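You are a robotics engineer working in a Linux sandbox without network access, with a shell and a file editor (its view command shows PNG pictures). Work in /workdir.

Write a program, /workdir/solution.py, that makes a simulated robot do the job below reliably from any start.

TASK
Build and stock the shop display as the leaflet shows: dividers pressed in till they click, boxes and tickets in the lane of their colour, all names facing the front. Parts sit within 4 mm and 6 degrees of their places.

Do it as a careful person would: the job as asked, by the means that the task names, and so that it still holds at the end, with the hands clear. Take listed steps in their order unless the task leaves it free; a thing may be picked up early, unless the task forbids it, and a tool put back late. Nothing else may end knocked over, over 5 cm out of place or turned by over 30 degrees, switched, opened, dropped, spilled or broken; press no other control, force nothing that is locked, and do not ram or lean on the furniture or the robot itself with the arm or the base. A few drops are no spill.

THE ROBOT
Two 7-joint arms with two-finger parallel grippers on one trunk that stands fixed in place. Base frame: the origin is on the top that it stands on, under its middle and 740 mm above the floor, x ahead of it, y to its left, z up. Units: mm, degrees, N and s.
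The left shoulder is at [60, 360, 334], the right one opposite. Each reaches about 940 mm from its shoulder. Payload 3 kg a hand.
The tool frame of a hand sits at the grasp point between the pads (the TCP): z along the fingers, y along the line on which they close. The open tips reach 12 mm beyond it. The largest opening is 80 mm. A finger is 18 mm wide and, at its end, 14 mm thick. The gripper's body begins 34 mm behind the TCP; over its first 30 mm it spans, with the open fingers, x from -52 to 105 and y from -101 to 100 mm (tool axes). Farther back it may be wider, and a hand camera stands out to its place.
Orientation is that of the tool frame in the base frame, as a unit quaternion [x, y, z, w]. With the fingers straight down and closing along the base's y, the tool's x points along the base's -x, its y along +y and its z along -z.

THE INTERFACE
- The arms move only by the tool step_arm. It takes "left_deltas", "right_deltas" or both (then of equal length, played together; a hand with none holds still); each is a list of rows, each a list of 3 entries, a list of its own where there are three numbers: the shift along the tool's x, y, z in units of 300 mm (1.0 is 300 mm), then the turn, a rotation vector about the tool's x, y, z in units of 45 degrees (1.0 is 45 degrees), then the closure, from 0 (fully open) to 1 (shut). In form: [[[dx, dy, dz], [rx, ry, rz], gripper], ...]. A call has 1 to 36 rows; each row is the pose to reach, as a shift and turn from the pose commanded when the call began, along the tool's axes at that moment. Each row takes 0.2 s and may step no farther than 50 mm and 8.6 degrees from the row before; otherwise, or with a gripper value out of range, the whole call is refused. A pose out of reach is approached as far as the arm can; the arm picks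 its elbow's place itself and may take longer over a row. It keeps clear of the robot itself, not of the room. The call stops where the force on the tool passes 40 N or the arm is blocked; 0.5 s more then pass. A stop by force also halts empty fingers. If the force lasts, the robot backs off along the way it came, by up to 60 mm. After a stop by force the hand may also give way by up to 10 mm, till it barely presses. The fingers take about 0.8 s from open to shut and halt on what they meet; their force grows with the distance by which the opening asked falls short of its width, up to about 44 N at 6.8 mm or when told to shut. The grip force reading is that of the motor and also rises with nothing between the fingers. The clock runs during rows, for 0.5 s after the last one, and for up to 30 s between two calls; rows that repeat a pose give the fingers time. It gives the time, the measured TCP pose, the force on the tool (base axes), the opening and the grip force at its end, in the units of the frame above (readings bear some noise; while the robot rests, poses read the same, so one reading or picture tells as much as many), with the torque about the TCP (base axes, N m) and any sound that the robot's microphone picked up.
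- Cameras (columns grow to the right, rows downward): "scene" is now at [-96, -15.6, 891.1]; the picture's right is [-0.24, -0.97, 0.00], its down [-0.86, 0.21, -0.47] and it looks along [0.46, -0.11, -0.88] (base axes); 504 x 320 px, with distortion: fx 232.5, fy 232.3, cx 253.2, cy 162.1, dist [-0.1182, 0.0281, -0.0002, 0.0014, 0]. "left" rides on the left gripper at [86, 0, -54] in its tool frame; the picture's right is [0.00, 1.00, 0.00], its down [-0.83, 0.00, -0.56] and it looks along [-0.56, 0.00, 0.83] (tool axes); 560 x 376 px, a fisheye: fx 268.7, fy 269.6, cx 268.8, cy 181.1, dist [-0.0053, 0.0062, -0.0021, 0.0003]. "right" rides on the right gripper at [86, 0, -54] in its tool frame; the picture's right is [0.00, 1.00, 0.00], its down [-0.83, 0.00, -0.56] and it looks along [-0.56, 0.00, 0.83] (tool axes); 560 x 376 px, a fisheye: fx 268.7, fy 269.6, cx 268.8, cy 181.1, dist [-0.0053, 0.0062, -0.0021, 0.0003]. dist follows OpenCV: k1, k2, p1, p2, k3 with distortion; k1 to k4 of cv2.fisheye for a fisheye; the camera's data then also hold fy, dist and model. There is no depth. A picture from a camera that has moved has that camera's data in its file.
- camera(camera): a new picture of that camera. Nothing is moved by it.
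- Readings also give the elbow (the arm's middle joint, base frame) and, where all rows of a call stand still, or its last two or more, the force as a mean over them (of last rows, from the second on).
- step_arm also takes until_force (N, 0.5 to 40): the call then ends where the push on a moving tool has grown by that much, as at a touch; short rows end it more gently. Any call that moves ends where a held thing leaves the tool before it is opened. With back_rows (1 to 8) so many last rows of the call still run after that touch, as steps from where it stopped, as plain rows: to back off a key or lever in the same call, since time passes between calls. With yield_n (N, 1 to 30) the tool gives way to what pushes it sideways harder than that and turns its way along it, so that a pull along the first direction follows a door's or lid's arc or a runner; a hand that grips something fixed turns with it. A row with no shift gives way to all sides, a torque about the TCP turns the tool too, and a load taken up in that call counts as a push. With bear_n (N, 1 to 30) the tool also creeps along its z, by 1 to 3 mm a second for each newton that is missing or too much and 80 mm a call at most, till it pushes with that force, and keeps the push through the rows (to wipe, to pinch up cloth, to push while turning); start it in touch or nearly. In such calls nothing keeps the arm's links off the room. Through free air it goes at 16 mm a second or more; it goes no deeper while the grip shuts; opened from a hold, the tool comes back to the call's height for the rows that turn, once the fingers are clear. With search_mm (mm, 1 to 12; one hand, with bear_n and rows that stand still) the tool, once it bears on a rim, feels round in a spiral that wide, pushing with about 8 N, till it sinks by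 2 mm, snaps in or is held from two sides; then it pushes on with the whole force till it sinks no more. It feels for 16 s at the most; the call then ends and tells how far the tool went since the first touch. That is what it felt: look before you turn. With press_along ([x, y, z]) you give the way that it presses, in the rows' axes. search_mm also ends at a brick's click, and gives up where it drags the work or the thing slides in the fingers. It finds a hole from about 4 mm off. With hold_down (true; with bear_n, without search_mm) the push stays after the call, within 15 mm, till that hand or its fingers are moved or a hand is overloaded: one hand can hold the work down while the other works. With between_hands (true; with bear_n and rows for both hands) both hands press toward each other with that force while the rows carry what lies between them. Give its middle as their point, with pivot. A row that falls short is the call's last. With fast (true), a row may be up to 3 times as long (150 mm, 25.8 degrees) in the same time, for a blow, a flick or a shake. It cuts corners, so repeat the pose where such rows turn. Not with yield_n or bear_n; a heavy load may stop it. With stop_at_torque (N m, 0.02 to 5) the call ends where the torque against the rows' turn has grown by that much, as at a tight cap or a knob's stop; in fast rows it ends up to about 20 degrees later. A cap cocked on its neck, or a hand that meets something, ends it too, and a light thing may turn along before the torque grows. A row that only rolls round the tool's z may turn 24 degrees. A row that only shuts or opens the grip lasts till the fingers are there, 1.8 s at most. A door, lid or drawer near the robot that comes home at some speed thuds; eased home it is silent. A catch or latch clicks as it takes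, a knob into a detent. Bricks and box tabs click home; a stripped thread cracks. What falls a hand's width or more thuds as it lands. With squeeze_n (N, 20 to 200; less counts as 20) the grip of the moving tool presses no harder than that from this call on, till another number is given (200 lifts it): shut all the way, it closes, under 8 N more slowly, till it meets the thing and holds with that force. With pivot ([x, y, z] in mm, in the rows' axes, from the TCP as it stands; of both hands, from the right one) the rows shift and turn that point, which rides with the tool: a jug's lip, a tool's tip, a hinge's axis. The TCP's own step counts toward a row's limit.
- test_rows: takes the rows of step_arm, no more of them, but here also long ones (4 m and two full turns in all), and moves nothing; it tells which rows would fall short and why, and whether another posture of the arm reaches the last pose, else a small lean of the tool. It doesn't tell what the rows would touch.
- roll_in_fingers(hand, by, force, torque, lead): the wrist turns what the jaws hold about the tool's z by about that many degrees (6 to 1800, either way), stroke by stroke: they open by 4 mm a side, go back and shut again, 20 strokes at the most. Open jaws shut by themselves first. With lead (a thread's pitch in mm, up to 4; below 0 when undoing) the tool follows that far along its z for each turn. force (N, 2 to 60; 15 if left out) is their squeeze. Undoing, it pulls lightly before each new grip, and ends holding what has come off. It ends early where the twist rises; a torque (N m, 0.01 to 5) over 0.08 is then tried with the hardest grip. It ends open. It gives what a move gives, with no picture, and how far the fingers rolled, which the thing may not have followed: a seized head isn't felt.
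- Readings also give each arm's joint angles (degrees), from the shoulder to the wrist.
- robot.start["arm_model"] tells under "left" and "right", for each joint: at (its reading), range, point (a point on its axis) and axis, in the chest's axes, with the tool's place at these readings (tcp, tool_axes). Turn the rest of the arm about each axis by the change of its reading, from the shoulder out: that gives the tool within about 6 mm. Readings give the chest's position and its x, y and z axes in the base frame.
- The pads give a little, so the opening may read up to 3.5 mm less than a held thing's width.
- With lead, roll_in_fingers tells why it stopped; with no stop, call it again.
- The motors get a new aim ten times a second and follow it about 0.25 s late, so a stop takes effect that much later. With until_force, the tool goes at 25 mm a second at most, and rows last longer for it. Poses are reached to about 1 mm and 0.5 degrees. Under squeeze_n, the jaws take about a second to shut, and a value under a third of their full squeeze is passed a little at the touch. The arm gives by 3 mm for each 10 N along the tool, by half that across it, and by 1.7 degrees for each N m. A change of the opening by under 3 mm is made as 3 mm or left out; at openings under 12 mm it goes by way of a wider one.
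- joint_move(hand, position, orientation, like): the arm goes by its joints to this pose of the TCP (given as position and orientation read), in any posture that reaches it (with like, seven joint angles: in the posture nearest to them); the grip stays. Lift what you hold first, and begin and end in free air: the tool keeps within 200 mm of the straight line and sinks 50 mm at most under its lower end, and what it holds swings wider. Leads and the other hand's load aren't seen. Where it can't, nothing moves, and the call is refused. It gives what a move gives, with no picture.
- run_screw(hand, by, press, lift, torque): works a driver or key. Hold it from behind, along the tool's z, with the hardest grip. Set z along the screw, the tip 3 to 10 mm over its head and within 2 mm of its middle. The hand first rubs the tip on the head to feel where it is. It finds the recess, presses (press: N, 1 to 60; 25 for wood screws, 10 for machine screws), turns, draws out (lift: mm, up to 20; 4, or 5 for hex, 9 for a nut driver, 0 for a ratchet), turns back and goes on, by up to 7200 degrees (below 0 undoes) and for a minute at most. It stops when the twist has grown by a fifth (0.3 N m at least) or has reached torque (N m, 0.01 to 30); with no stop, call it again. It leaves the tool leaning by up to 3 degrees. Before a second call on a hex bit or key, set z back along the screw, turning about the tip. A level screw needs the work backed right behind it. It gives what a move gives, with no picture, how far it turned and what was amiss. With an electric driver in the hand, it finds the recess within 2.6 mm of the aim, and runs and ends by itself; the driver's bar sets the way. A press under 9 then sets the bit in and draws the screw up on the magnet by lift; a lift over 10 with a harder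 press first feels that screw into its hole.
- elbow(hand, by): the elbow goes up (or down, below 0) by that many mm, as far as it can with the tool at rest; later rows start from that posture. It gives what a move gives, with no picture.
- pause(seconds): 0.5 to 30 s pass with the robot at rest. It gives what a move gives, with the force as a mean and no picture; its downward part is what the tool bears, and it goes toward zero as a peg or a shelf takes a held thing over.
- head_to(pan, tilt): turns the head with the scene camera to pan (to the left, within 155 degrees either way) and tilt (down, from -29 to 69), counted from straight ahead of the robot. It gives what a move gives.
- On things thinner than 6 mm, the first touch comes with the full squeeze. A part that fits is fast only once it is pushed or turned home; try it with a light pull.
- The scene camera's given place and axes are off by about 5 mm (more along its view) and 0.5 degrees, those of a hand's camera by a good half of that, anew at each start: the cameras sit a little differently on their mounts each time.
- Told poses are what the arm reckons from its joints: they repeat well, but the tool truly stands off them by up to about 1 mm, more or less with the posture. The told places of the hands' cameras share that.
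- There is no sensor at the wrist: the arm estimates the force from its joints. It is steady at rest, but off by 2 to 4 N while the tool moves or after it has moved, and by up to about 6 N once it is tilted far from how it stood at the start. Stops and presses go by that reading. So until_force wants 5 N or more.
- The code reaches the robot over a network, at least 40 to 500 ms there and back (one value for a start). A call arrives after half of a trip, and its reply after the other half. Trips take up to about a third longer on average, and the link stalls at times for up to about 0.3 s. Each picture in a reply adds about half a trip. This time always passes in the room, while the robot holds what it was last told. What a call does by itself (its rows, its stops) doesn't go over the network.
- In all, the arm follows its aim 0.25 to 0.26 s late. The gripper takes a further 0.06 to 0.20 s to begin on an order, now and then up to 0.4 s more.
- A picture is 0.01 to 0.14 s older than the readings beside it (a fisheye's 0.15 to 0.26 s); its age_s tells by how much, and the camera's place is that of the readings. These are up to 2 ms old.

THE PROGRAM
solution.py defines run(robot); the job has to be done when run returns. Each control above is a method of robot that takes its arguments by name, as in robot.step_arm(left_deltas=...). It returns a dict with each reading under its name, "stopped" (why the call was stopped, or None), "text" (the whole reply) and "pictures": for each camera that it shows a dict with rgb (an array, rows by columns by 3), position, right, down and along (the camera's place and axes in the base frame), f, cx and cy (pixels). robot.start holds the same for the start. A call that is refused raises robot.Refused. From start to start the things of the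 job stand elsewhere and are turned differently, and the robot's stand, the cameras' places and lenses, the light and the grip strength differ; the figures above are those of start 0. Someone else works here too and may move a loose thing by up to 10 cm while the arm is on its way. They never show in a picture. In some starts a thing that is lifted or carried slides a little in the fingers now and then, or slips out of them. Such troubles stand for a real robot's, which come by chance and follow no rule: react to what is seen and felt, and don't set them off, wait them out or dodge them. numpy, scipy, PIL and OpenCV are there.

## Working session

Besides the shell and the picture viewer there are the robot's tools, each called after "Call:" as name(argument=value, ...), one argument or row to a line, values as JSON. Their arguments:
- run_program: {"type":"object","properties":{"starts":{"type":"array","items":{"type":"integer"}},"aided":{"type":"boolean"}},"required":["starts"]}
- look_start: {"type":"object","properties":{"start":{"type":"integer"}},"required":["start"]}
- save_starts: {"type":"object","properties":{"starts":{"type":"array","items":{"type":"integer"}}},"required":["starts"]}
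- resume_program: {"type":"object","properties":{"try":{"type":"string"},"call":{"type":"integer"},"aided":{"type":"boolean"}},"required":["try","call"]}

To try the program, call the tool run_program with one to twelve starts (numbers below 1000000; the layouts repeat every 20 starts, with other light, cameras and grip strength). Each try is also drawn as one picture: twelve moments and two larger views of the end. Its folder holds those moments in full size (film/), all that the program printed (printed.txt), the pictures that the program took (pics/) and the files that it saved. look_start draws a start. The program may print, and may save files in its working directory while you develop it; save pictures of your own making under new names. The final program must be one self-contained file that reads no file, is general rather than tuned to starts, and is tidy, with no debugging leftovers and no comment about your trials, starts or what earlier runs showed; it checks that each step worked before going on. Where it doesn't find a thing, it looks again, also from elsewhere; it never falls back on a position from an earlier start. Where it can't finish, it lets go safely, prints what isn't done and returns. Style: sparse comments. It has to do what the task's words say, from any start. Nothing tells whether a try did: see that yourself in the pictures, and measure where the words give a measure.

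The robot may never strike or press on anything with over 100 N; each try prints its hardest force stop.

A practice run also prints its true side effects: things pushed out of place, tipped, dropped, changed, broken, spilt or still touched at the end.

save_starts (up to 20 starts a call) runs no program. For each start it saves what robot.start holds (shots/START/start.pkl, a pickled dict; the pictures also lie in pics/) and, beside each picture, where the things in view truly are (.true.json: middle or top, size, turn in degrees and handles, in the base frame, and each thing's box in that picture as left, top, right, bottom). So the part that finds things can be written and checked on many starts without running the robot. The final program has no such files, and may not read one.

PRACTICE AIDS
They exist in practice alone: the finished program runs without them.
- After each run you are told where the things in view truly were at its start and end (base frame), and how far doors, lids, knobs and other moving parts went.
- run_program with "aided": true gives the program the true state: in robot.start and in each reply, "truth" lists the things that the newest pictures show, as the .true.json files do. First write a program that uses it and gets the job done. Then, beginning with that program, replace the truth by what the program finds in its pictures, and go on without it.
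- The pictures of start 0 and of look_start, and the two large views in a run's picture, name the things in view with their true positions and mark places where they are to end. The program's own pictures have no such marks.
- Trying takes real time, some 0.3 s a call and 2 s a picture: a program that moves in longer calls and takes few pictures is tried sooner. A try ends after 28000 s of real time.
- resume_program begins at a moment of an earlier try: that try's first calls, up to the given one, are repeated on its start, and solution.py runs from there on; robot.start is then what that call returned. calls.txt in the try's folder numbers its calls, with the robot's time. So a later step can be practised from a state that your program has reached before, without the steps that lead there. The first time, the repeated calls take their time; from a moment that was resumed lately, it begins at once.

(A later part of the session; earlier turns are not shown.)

View /tmp/m1.png

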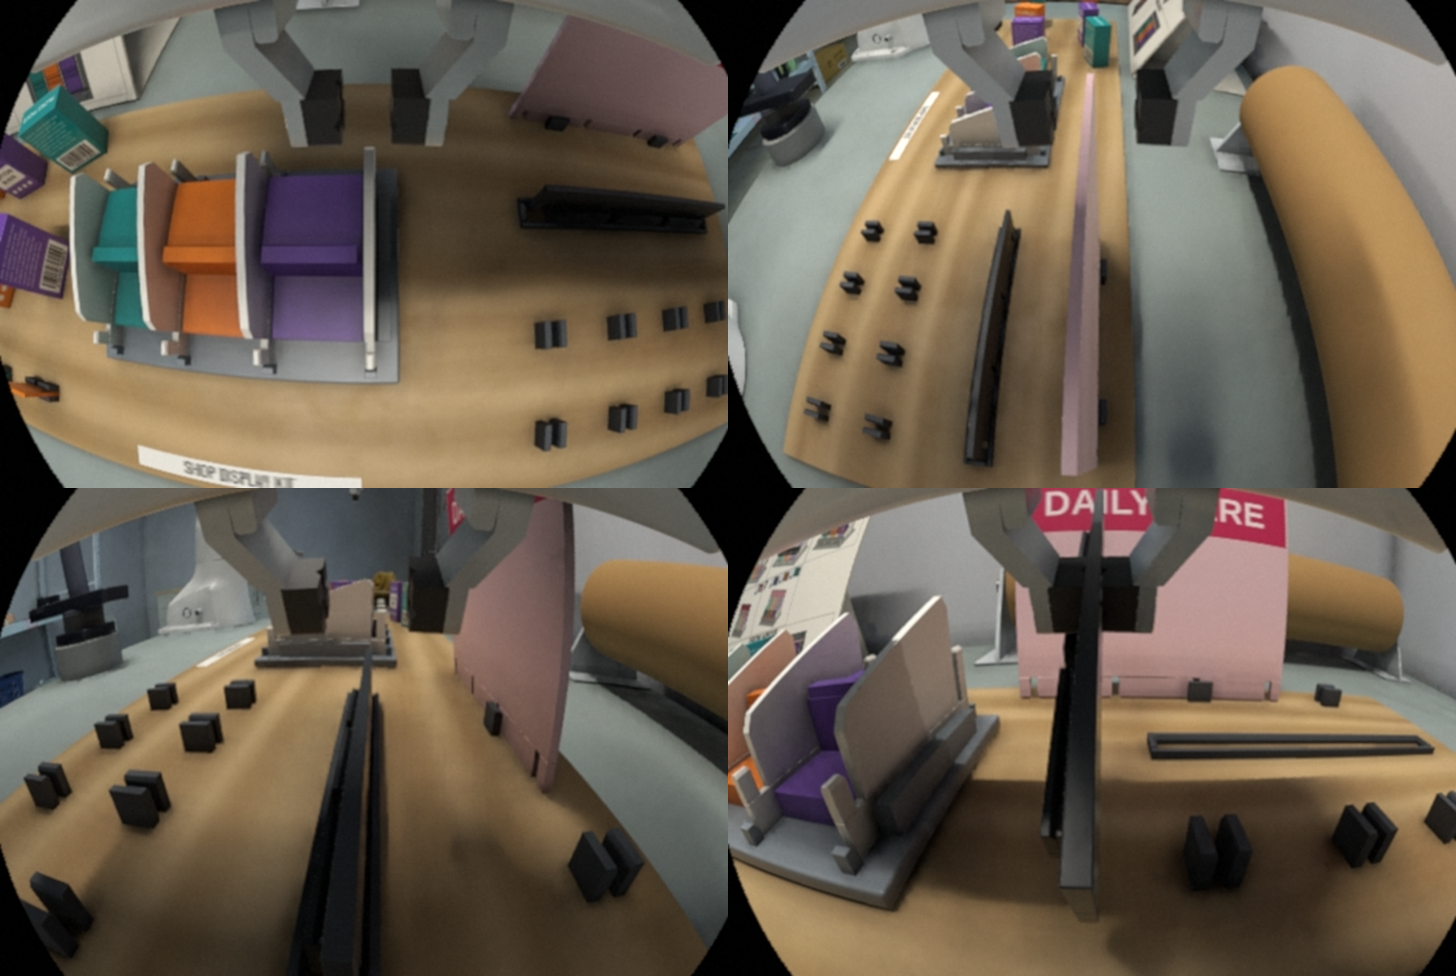

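```bash
cd /workdir && wc -l src/*.py && cat src/a_geometry.py
```

```text
  220 src/a_geometry.py
  340 src/b_vision.py
  111 src/c_arm.py
  192 src/d_plan.py
  380 src/e_job.py
   57 src/zz_dev.py
 1300 total
"""Builds and stocks the shop display: dividers, rail, boxes, back panel, tickets."""
from functools import lru_cache
from itertools import islice

import cv2
import numpy as np
from scipy.ndimage import gaussian_filter1d
from scipy.spatial.transform import Rotation

X, Y, Z = np.eye(3)
DOWN = np.diag([-1.0, 1.0, -1.0])


class Trouble(Exception):
    """A step did not work; the caller looks again and retries."""


# ---------------------------------------------------------------- geometry

def rot(v):
    return cv2.Rodrigues(np.radians(np.asarray(v, float)))[0]


def rotvec(R):
    return Rotation.from_matrix(R[:3, :3]).as_rotvec(degrees=True)


def pose(t=(0, 0, 0), R=np.eye(3)):
    T = np.eye(4)
    T[:3, :3], T[:3, 3] = R, t
    return T


def inv(T):
    return pose(-T[:3, :3].T @ T[:3, 3], T[:3, :3].T)


def carry(T, points):
    return np.asarray(points, float) @ T[:3, :3].T + T[:3, 3]


def shifted(T, d):
    return pose(T[:3, 3] + d, T[:3, :3])


def at_height(T, z):
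    return shifted(T, Z * (z - T[2, 3]))


def twist(v, about=np.zeros(3)):
    """Shift by v[:3] and turn by v[3:] about a point."""
    R = rot(v[3:])
    return pose(about + v[:3] - R @ about, R)


def unit(v):
    return v / (np.linalg.norm(v, axis=-1, keepdims=True) + 1e-9)


def angle(a, b):
    return np.degrees(np.arccos(np.clip(unit(a) @ unit(b), -1, 1)))


def heading(T):
    return np.degrees(np.arctan2(-T[0, 1], T[1, 1]))


def grid(*axes):
    return np.stack(np.meshgrid(*axes, indexing='ij'), -1).reshape(-1, len(axes))


def spread(lo, hi, step):
    return np.linspace(lo, hi, max(2, int(np.ceil((hi - lo) / step)) + 1))


class Prism:
    """A convex, anticlockwise (x, z) outline drawn out along y."""

    def __init__(self, outline, y0, y1):
        y0, y1 = sorted((y0, y1))
        p = np.array(outline, float)
        n = len(p)
        self.corners = np.array([(x, y, z) for y in (y0, y1) for x, z in p])
        side = np.roll(p, -1, 0) - p
        self.normals = np.r_[unit(np.c_[side[:, 1], np.zeros(n), -side[:, 0]]), [-Y, Y]]
        self.offsets = np.r_[(self.normals[:n] * self.corners[:n]).sum(1), -y0, y1]
        self.edges = [e for i in range(n) for e in (
            (i, (i + 1) % n, i, n), (n + i, n + (i + 1) % n, i, n + 1), (i, n + i, i, (i - 1) % n))]


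def block(x0, x1, y0, y1, z0, z1):
    (x0, x1), (z0, z1) = sorted((x0, x1)), sorted((z0, z1))
    return Prism([(x0, z0), (x1, z0), (x1, z1), (x0, z1)], y0, y1)


class Shape:
    """A union of prisms, with sample points on its edges and its skin."""

    def __init__(self, prisms, step=None):
        self.prisms = prisms
        corners = np.concatenate([p.corners for p in prisms])
        self.lo, self.hi = corners.min(0), corners.max(0)
        self.middle, self.radius = (self.lo + self.hi) / 2, np.linalg.norm(self.hi - self.lo) / 2
        self.corners = grid(*zip(self.lo, self.hi))
        if step:
            self.sample_edges(step)

    def distance(self, points):
        return np.min([(points @ p.normals.T - p.offsets).max(-1) for p in self.prisms], 0)

    def sample_edges(self, step):
        rows = []
        for p in self.prisms:
            for a, b, f, g in p.edges:
                a, b = p.corners[a], p.corners[b]
                n = max(2, int(np.linalg.norm(b - a) / step))
                rows += [(a + (b - a) * (k + 0.5) / n, unit(b - a), p.normals[f], p.normals[g])
                         for k in range(n)]
        at, along, f, g = np.array(rows).transpose(1, 0, 2)
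        t = (np.arange(24) + 0.5) * np.pi / 12
        ring = np.cos(t)[:, None, None] * f + np.sin(t)[:, None, None] * np.cross(along, f)
        buried = (self.distance(at + 0.2 * ring) < 0).sum(0)
        keep = (buried != 12) & (buried < 24)
        self.at, self.along, self.faces = at[keep], along[keep], np.stack([f, g])[:, keep]
        self.convex = buried[keep] < 12

    def skin(self, step, grow=0.0):
        out = []
        for p in self.prisms:
            lo, hi = p.corners.min(0) - grow, p.corners.max(0) + grow
            points = grid(*[spread(a, b, step) for a, b in zip(lo, hi)])
            out.append(points[np.abs(self.distance(points) - grow) < 0.6])
        return np.concatenate(out)

    def hides(self, eye, points):
        d = points - eye
        near = 1 - 0.4 / np.linalg.norm(d, axis=1)
        hidden = np.zeros(len(points), bool)
        if not (np.linalg.norm(np.cross(unit(d), self.middle - eye), axis=1) < self.radius).any():
            return hidden
        for p in self.prisms:
            rate = d @ p.normals.T + 1e-9
            t = (p.offsets - 0.05 - p.normals @ eye) / rate
            enter = np.where(rate < 0, t, -np.inf).max(1)
            leave = np.where(rate > 0, t, np.inf).min(1)
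            hidden |= (enter < leave) & (enter < near) & (leave > 0)
        return hidden


# The kit. A part's x runs to its back, y to the left, z up from its foot.
LANES = {'teal': 54.0, 'orange': 0.0, 'purple': -54.0}
SLOTS = (81.0, 27.0, -27.0, -81.0)
BOARD = 9.0


def notched(height):
    cuts = [-91] + [y + s * 2.5 for y in sorted(SLOTS) for s in (-1, 1)] + [91]
    return [block(-2, 2, -91, 91, 14.3, height)] + [
        block(-2, 2, a, b, 0, 14.3) for a, b in zip(cuts[::2], cuts[1::2])]


BASE = Shape(
    [block(-62, 62, -96, 96, 0, 9)]
    + [b for y in LANES.values() for b in (
        block(-39.2, -6.2, y - 23.6, y + 23.6, 9, 21), block(-6.2, 39.2, y - 24.5, y + 24.5, 9, 44.4),
        block(-6.2, 1.6, y - 21.6, y + 21.6, 44.4, 50))]
    + [block(-39.2, 39.2, s * 84.6, s * 91, 9, 21) for s in (1, -1)]
    + [block(s * 53, s * 58, y - 2.8, y + 2.8, 9, 17) for s in (1, -1) for y in SLOTS], 4)
DIVIDER = Shape(
    [Prism([(-39.5, 0), (39.5, 0), (39.5, 60), (34.6, 66), (-35.8, 41.8), (-39.5, 35.5)], -2, 2),
     block(-44.5, -39.5, -2, 2, 0, 14), block(39.5, 44.5, -2, 2, 0, 14),
     block(-52, -44.5, -2, 2, 0, 25.2), block(44.5, 52, -2, 2, 0, 38.5)], 2)
RAIL = Shape(notched(34) + [b for y in LANES.values() for b in (
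    block(-9, -6, y - 23.5, y + 23.5, 0, 14), block(-6, -2, y - 23.5, y + 23.5, 0, 3))], 2.5)
PANEL = Shape(notched(152), 3)
BOX = Shape([block(-13, 13, -23, 23, 0, 72)], 2)
TICKET = Shape([block(-1.5, 1.5, -20, 20, 0, 38)], 1.5)
SHAPES = {
    'base': BASE, 'divider': DIVIDER, 'rail': RAIL, 'panel': PANEL, 'box': BOX, 'ticket': TICKET,
    'divider holder': Shape([block(a * 22, a * 38, b * 3, b * 7.4, 0, 14) for a in (1, -1) for b in (1, -1)], 2),
    'ticket holder': Shape([block(a * 2.4, a * 6.5, -18.6, 18.6, 0, 11.7) for a in (1, -1)], 1.5),
    'panel holder': Shape([block(a * 3, a * 8, b * 46, b * 64, 0, 14) for a in (1, -1) for b in (1, -1)], 2),
    # The shop's furniture, seen from the base.
    'furniture': Shape([Prism([(155, -9), (400, -9), (400, 265), (355, 265)], 40, 600),
                        block(235, 400, -640, -60, -9, 160), block(-400, 600, -700, -640, -9, 900)], 20),
    'column': Shape([Prism(113 * np.c_[np.cos(np.arange(16) * np.pi / 8), np.sin(np.arange(16) * np.pi / 8)],
                           0, 480)], 40),
    'unseen': Shape([block(-150, 150, 140, 440, 0, 75), block(-150, 150, -440, -140, 0, 70),
                     block(85, 130, -440, -165, 0, 155)], 20),
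    'pole': Shape([block(-60, 65, -60, 60, 0, 900)], 20)}

# The hand, in the tool's frame.
PALM = [block(-19, 19, -101, 101, -64, -34), block(-25, 25, -101, 101, -100, -64)]
FITTINGS = [block(-52, -19, -25, 25, -82, -42), block(74, 105, -16, 16, -86, -47),
            block(25, 74, -8, 8, -98, -68), block(-45, 45, -45, 45, -220, -100)]
MOUNT = pose((86.2, 0, -54.5), np.array([[0, -0.8269, -0.5624], [1, 0, 0], [0, -0.5624, 0.8269]]))


def fingers(opening, grow=0.0):
    return [block(-x - grow, x + grow, s * (opening / 2 + y0 - grow), s * (opening / 2 + y1 + grow),
                  z0 - grow, z1 + grow)
            for s in (1, -1) for x, y0, y1, z0, z1 in (
                (9, 0, 14, -6, 12), (10, 6, 21, -14, -6), (10.5, 8, 27, -34, -14))]


@lru_cache(None)
def hand(opening):
    return Shape(PALM + FITTINGS + fingers(opening), 6)


def hand_turn(yaw, tilt=0.0):
    """Fingers down, turned by yaw; a positive tilt lifts the camera's side."""
    return rot(Z * yaw) @ rot(Y * tilt) @ DOWN


def aimed(target, yaw, down, distance):
    """The tool pose whose camera looks at the target."""
    R = hand_turn(yaw, down - 55.8)
    return pose(np.asarray(target) - R @ (distance * MOUNT[:3, 2] + MOUNT[:3, 3]), R)
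```

```bash
cd /workdir && cat src/b_vision.py
```

```text
class Thing:
    def __init__(self, kind, T, colour=None):
        self.kind, self.shape, self.pose = kind, SHAPES[kind], T
        self.colour = colour or kind
        self.quality = self.seen = self.evidence = self.inside = self.plain = 0.0
        self.placed = False

    def at(self, T):
        return Thing(self.kind, T, self.colour)

    @property
    def middle(self):
        return carry(self.pose, self.shape.middle)

    @property
    def upright(self):
        return self.pose[2, 2] > 0.94

    def distance(self, points):
        return self.shape.distance(carry(inv(self.pose), points))

    def __str__(self):
        return self.kind if self.colour == self.kind else f'{self.colour} {self.kind}'


# ---------------------------------------------------------------- pictures

def ramp(x, lo, hi):
    return np.clip((x - lo) / (hi - lo), 0, 1)


def sample(image, uv):
    flat = np.ascontiguousarray(uv, np.float32).reshape(-1, 2)
    padded = np.resize(flat, (len(flat) // 1024 + 1, 1024, 2))
    out = cv2.remap(image, padded, None, cv2.INTER_LINEAR)
    return out.reshape(-1, *image.shape[2:])[:len(flat)].reshape(uv.shape[:-1] + image.shape[2:])


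class View:
    def __init__(self, picture, arm=None):
        self.arm, self.rgb = arm, picture['rgb']
        axes = np.array([picture['right'], picture['down'], picture['along']]).T
        self.told = pose(picture['position'], Rotation.from_matrix(axes).as_matrix())
        self.focal = np.array([picture['f'], picture['fy']])
        self.centre = np.array([picture['cx'], picture['cy']])
        self.dist, self.fisheye = picture['dist'], picture['model'] == 'fisheye'
        soft = cv2.GaussianBlur(self.rgb.astype(np.float32), (0, 0), 0.7)
        self.tone = np.log(soft + 40)
        r, g, b = np.log(soft + 4).transpose(2, 0, 1)
        self.hue = np.dstack([r - g, b - g, (r + g + b) / 3])
        self.open = np.pad(np.ones(np.subtract(r.shape, 10), np.float32), 5)
        self.maps = {}
        if arm:
            rows, columns = np.indices(r.shape)
            palm = [block(-19, 20, y, y + 20, -64, -33) for y in range(-100, 100, 20)]
            self.open *= np.hypot(columns - self.centre[0], rows - self.centre[1]) < 280
            self.open *= 1 - self.cover(palm + fingers(arm.opening, 1.0), arm.tool, 2)

    def camera(self):
        return self.told @ self.arm.mount_error if self.arm else self.told

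    def lens(self, p):
        k = self.dist
        r = np.hypot(p[..., 0], p[..., 1]) + 1e-9
        if self.fisheye:
            t = np.minimum(np.arctan2(r, p[..., 2]), 1.6)
            bent = t * np.polyval([k[3], k[2], k[1], k[0], 1], t * t)
        else:
            t = r / np.maximum(p[..., 2], 1)
            bent = t * np.polyval([k[4], k[1], k[0], 1], t * t)
        return p[..., :2] * (bent / r)[..., None] * self.focal + self.centre

    def project(self, points):
        return self.lens(carry(inv(self.camera()), points))

    def cover(self, prisms, T, grow):
        mask = np.zeros(self.open.shape, np.uint8)
        t = np.linspace(0, 1, 9)[:, None, None]
        for p in prisms:
            a, b = p.corners[np.array(p.edges)[:, :2].T]
            uv = self.project(carry(T, (a + t * (b - a)).reshape(-1, 3)))
            cv2.fillConvexPoly(mask, cv2.convexHull(np.round(uv).astype(np.int32)), 1)
        return cv2.dilate(mask, np.ones((2 * grow + 1,) * 2, np.uint8))

    def shows(self, points, others):
        seen = sample(self.open, self.project(points)) > 0.99
        for thing in others:
            back = inv(thing.pose)
            seen &= ~thing.shape.hides(carry(back, self.camera()[:3, 3]), carry(back, points))
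        return seen

    def wood(self):
        if self.arm and self.arm.wood is not None:
            return self.arm.wood
        return np.median(self.hue[self.open > 0, :2], 0) + (0.18, -0.3)

    def likeness(self, colour):
        """How much each pixel looks like that colour, judged against the board's wood."""
        if colour not in self.maps:
            u, v = (self.hue[..., :2] - self.wood()).transpose(2, 0, 1)
            light = self.hue[..., 2]
            if colour == 'wood':
                like = ramp(-np.hypot(u, v), -0.16, -0.1)
            elif colour == 'header':
                like = ramp(u, 0.3, 0.6) * ramp(v, 0.1, 0.25)
            elif colour == 'teal':
                like = ramp(-u, 0.42, 0.6)
            elif colour == 'orange':
                like = ramp(u - v, 0.25, 0.45) * ramp(-v, 0.05, 0.2)
            elif colour == 'purple':
                like = ramp(v + 0.5 * u, 0.45, 0.62) * ramp(v - u, 0.25, 0.4)
            elif colour == 'panel':
                like = ramp(u + 0.4 * v, 0.02, 0.1) * ramp(v, 0.13, 0.22) * ramp(u - v, -0.5, -0.38)
            else:
                around = cv2.morphologyEx(light, cv2.MORPH_CLOSE, np.ones((35, 35), np.uint8))
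                dull = ramp(-np.hypot(u + 0.15, v - 0.3), -0.5, -0.35)
                if colour == 'rail':
                    like = ramp(around - light, 0.3, 0.7) * dull
                else:
                    like = (ramp(v - 0.5 * u, 0.09, 0.18) * ramp(-np.abs(u + 0.45 * v), -0.13, -0.07)
                            * ramp(light - around, -0.9, -0.6) * dull)
            self.maps[colour] = like.astype(np.float32)
        return self.maps[colour]


class Edges:
    """The edges of a thing that a view should show, and the picture's profile across them."""

    def __init__(self, view, thing, others, reach):
        shape, T = thing.shape, thing.pose
        eye = carry(inv(T), view.camera()[:3, 3])
        facing = ((eye - shape.at) * shape.faces).sum(-1) > 0
        clipped = thing.kind == 'ticket' and thing.upright and T[2, 3] < BOARD + 3
        k = np.flatnonzero(facing.any(0) & (shape.at[:, 2] > (13 if clipped else -1)))
        k = k[view.shows(carry(T, shape.at[k]), [thing] + others)]
        self.view, self.at = view, shape.at[k]
        self.outline = (shape.convex & ~facing.all(0))[k]
        self.uv = view.project(carry(T, self.at))
        along = view.project(carry(T, self.at + shape.along[k])) - self.uv
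        self.length = np.linalg.norm(along, axis=1)
        along = unit(along)
        out = view.project(carry(T, self.at + 0.3 * shape.faces[:, k].sum(0))) - self.uv
        self.normal = along[:, ::-1] * (-1, 1)
        self.normal *= np.where((self.normal * out).sum(1) < 0, -1, 1)[:, None]
        self.steps = np.arange(-reach, reach + 0.1, 0.5)
        self.across = self.uv[:, None] + self.steps[:, None] * self.normal[:, None]
        strip = sum(sample(view.tone, self.across + s * along[:, None]) for s in (-1.5, 0, 1.5)) / 3
        self.strength = np.linalg.norm(np.gradient(strip, 0.5, axis=1), axis=2) * sample(view.open, self.across)

    def response(self, colour):
        response = self.strength / (self.strength + 0.08)
        if colour != 'base':
            like = self.view.likeness(colour)
            step = 1.5 * self.normal[:, None]
            leaving = sample(like, self.across - step) - sample(like, self.across + step)
            response = response + 0.7 * self.outline[:, None] * leaving
        return response

    def nearest(self, within):
        """The offset of the strongest edge nearby, and its weight."""
        s = self.strength
        peak = (s[:, 1:-1] >= s[:, 2:]) & (s[:, 1:-1] > s[:, :-2])
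        score = peak * s[:, 1:-1] * np.exp(-0.5 * (self.steps[1:-1] / (0.6 * within)) ** 2)
        j, i = score.argmax(1) + 1, np.arange(len(s))
        a, b, c = s[i, j - 1], s[i, j], s[i, j + 1]
        offset = self.steps[j] + np.clip(0.25 * (a - c) / (a - 2 * b + c - 1e-9), -0.5, 0.5)
        return offset, peak.any(1) * ramp(b, 0.02, 0.12) * np.minimum(self.length, 1)

    def rates(self, T, moves, camera=False):
        """Pixels that each edge shifts by, for each small move of the thing or the camera."""
        back = inv(self.view.camera())
        return np.array([((self.view.lens(carry(inv(M) @ back @ T if camera else back @ T @ M, self.at))
                           - self.uv) * self.normal).sum(1) for M in moves]).T


def best_offset(rates, response):
    rng = np.random.default_rng(0)
    best, rows = np.zeros((1, rates.shape[1])), np.arange(len(rates))
    for scale, blur in ((1.0, 4.0), (0.4, 2.5), (0.15, 1.2), (0.06, 0.7)):
        x = np.r_[best, best[rng.integers(len(best), size=1000)] + scale * rng.normal(size=(1000, best.shape[1]))]
        column = np.clip(np.round(2 * x @ rates.T).astype(int) + response.shape[1] // 2, 0, response.shape[1] - 1)
        score = gaussian_filter1d(response, blur, axis=1)[rows, column].mean(1) - 0.003 * (x ** 2).sum(1)
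        best = x[np.argsort(-score)[:12]]
    return best[0]


def fit(thing, views, others, freedom, searches=1, calibrate=None):
    """Moves a copy of the thing onto the edges in the views. Each row of freedom is a likely twist."""
    freedom = np.diag(freedom) if np.ndim(freedom) == 1 else freedom
    thing = thing.at(thing.pose)
    moves = [twist(0.1 * row) for row in freedom]
    mounting = np.diag([3, 3, 3, 0.4, 0.4, 0.4])
    drift = np.zeros(len(moves) + (6 if calibrate else 0))
    for within in [None] * searches + [2.5, 1.8, 1.3, 1.3]:
        edges = [Edges(view, thing, others, 3 if within else 28) for view in views]
        edges = [e for e in edges if len(e.at)]
        if sum(len(e.at) for e in edges) < 12:
            return thing
        rates = 10 * np.concatenate([e.rates(thing.pose, moves) for e in edges])
        if calibrate:
            rates = np.c_[rates, 10 * np.concatenate(
                [e.rates(thing.pose, [twist(0.1 * row) for row in mounting], True) for e in edges])]
        if within:
            offset, weight = np.concatenate([e.nearest(within) for e in edges], axis=1)
            x = np.zeros(len(drift))
            for _ in range(6):
                w = weight / (1 + ((offset - rates @ x) / (0.5 * within)) ** 2) ** 2
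                x = np.linalg.solve(rates.T @ (rates * w[:, None]) + np.eye(len(x)), rates.T @ (w * offset) - drift)
        else:
            every = len(rates) // 700 + 1
            x = best_offset(rates[::every], np.concatenate([e.response(thing.colour) for e in edges])[::every])
        drift += x
        thing.pose = thing.pose @ twist(x[:len(moves)] @ freedom)
        if calibrate:
            calibrate.mount_error = calibrate.mount_error @ twist(x[len(moves):] @ mounting)
    length = np.concatenate([np.minimum(e.length, 1) for e in edges])
    outline = length * np.concatenate([e.outline for e in edges])
    hit = (np.abs(offset - rates @ x) < 1.0) * ramp(weight / (length + 1e-9), 0, 0.3)
    thing.seen = outline.sum()
    thing.quality = hit @ outline / (thing.seen + 5)
    thing.evidence = (hit - 0.4) @ length
    if thing.kind != 'base':
        inside = np.concatenate([sample(e.view.likeness(thing.colour), e.uv - 2 * e.normal) for e in edges])
        thing.inside = inside @ outline / (thing.seen + 1e-9)
        thing.quality *= ramp(thing.inside, 0, 0.45)
    return thing


def candidates(kind, colour, stance, views, others, lo, hi, count):
    """Poses on the board where the views agree on the thing's colour, and not around it."""
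    shape, cell = SHAPES[kind], 2.0
    corners = shape.corners @ stance.T
    rest = pose(-(stance @ shape.middle) * (1, 1, 0) - Z * corners[:, 2].min(), stance)
    height = np.ptp(corners[:, 2])
    levels = height * np.array([0.3, 0.6, 0.9] if height > 15 else [0.8])
    xs, ys = (np.arange(lo[k], hi[k], cell) for k in (0, 1))
    points = grid(xs, ys, BOARD + levels)
    votes, counts = 0, 0
    for view in views:
        free = view.open.copy()
        for thing in others:
            free *= 1 - view.cover(thing.shape.prisms, thing.pose, 1)
        both = sample(np.dstack([free * (2 * view.likeness(colour) - 1), free]), view.project(points))
        votes, counts = votes + both[:, 0], counts + both[:, 1]
    votes = (votes / (counts + 0.7)).reshape(len(xs), len(ys), -1).astype(np.float32)
    half = int(np.linalg.norm(corners[:, :2].max(0) - corners[:, :2].min(0)) / 2 / cell) + 6
    span = cell * np.arange(-half, half + 1)
    gap = shape.distance(carry(inv(rest), grid(span, span, levels))).reshape(len(span), len(span), -1)
    inner, rim = ramp(-gap, -1, 0.5), (gap > 4) & (gap < 10)
    kernel = (inner / inner.sum() - 0.6 * rim / rim.sum()).astype(np.float32)
    yaws = np.arange(0, 360 if kind == 'divider' else 180, 180 // (half + 4))
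    scores = []
    for yaw in yaws:
        turned = cv2.warpAffine(kernel, cv2.getRotationMatrix2D((half, half), int(yaw), 1), kernel.shape[:2])
        turned = turned.reshape(kernel.shape)
        scores.append(sum(cv2.filter2D(votes[..., k], -1, turned[..., k], borderType=cv2.BORDER_REPLICATE)
                          for k in range(len(levels))))
    best, turn = np.max(scores, 0), yaws[np.argmax(scores, 0)]
    found = []
    while len(found) < count and best.max() > 0.28:
        i, j = np.unravel_index(best.argmax(), best.shape)
        found.append(Thing(kind, pose((xs[i], ys[j], BOARD), rot(Z * turn[i, j])) @ rest, colour))
        cv2.circle(best, (int(j), int(i)), 10, -1, -1)
    return found


STANDING = {'box': [4, 4, 0.7, 0.5, 0.5, 8], 'ticket': [3, 3, 0.7, 0.7, 3, 6], 'divider': [4, 3, 0.7, 2, 0.3, 3],
            'rail': [3, 5, 0.7, 0.3, 1, 2], 'panel': [4, 5, 0.7, 0.3, 3, 2]}
LYING = {'box': [Y * 90, X * 90], 'ticket': [Y * 90], 'divider': [X * 90, X * -90], 'rail': [Y * 90, Y * -90],
         'panel': [Y * 90]}
# Printed patches: face (front is -1), half width, bottom, top.
PATCHES = {'box': [(-1, 19.5, 24, 51), (1, 18.5, 5, 28)], 'ticket': [(-1, 16, 21.5, 35)],
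           'panel': [(-1, 91, 112, 152)]}


def twists_about(point, axes, sizes):
    """Shifts along and turns about three axes through a point."""
    rows = np.diag(np.asarray(sizes, float)).reshape(6, 2, 3) @ axes.T
    rows[:, 0] -= np.cross(np.radians(rows[:, 1]), point)
    return rows.reshape(6, 6)


def looseness(thing):
    """The twists by which a thing at rest may be off its supposed pose."""
    if thing.upright:
        return np.diag(STANDING[thing.kind])
    return twists_about(thing.shape.middle, thing.pose[:3, :3].T, [4, 4, 3, 3, 3, 5])


def read_print(thing, views, others):
    """Turns a symmetric thing the way its print shows; also tells how plain that is."""
    shape = thing.shape
    x, y, z = grid([-1, 1], spread(3 - shape.hi[1], shape.hi[1] - 3, 3), spread(2, shape.hi[2] - 2, 1.5)).T
    points = np.c_[x * shape.hi[0], y, z]
    inked = np.any([(x == f) & (np.abs(y) < w) & (z > z0) & (z < z1) for f, w, z0, z1 in PATCHES[thing.kind]], 0)
    poses = [thing.pose @ twist(np.r_[0, 0, 0, v], shape.middle) for v in (0 * Z, 180 * X, 180 * Z, 180 * Y)]
    scores = np.array([0.02 * T[2, 2] for T in poses])
    for view in views:
        ink = view.likeness('header') if thing.kind == 'panel' else 1 - view.likeness(thing.colour)
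        for k, T in enumerate(poses):
            at = carry(T, points)
            square = x * (unit(view.camera()[:3, 3] - at) @ T[:3, 0])
            weight = ramp(square, 0.15, 0.5) * view.shows(at, others) * (at[:, 2] > BOARD + 13 * thing.upright)
            scores[k] += (weight * inked) @ (2 * sample(ink, view.project(at)) - 1) / inked.sum()
    best = scores.argmax()
    thing.pose = poses[best]
    return scores[best] - scores[[2, 3] if best < 2 else [0, 1]].max()


def detect(kind, colour, views, others, lo, hi, count, lying=False):
    found = []
    for stance in LYING[kind] if lying else [np.zeros(3)]:
        for guess in candidates(kind, colour, rot(stance), views, others, lo, hi, count + 3):
            ways = [guess]
            if kind in ('rail', 'divider'):
                ways.append(guess.at(twist(np.r_[0, 0, 0, Z * 180], guess.middle) @ guess.pose))
            found.append(max((fit(g, views, others, looseness(g), 2) for g in ways), key=lambda t: t.evidence))
    kept = []
    for thing in sorted(found, key=lambda t: -t.quality):
        core = carry(thing.pose, (thing.shape.at + thing.shape.middle) / 2)
        if thing.quality > 0.5 and all((other.distance(core) < 0).mean() < 0.05 for other in others + kept):
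            kept.append(thing)
    return kept[:count]


def spot_base(view):
    """The base's rough pose, from its three coloured lanes."""
    places = grid(np.arange(150, 600, 4), np.arange(-350, 350, 4), [BOARD])
    best = (0.6, None)
    for yaw in range(-45, 46, 5):
        R = rot(Z * yaw)
        shares = []
        for colour, lane in LANES.items():
            tops = np.array([(x, lane + y, 21 if x < -6 else 44) for x in (-35, -20, 5, 20, 35) for y in (-18, 0, 18)])
            shares.append(sample(view.likeness(colour), view.project(places[:, None] + tops @ R.T)).mean(1))
        score = np.mean(shares, 0) * (np.min(shares, 0) > 0.4) - abs(yaw) / 1000
        if score.max() > best[0]:
            best = score.max(), pose(places[score > score.max() - 0.03].mean(0), R)
    return best[1]
```

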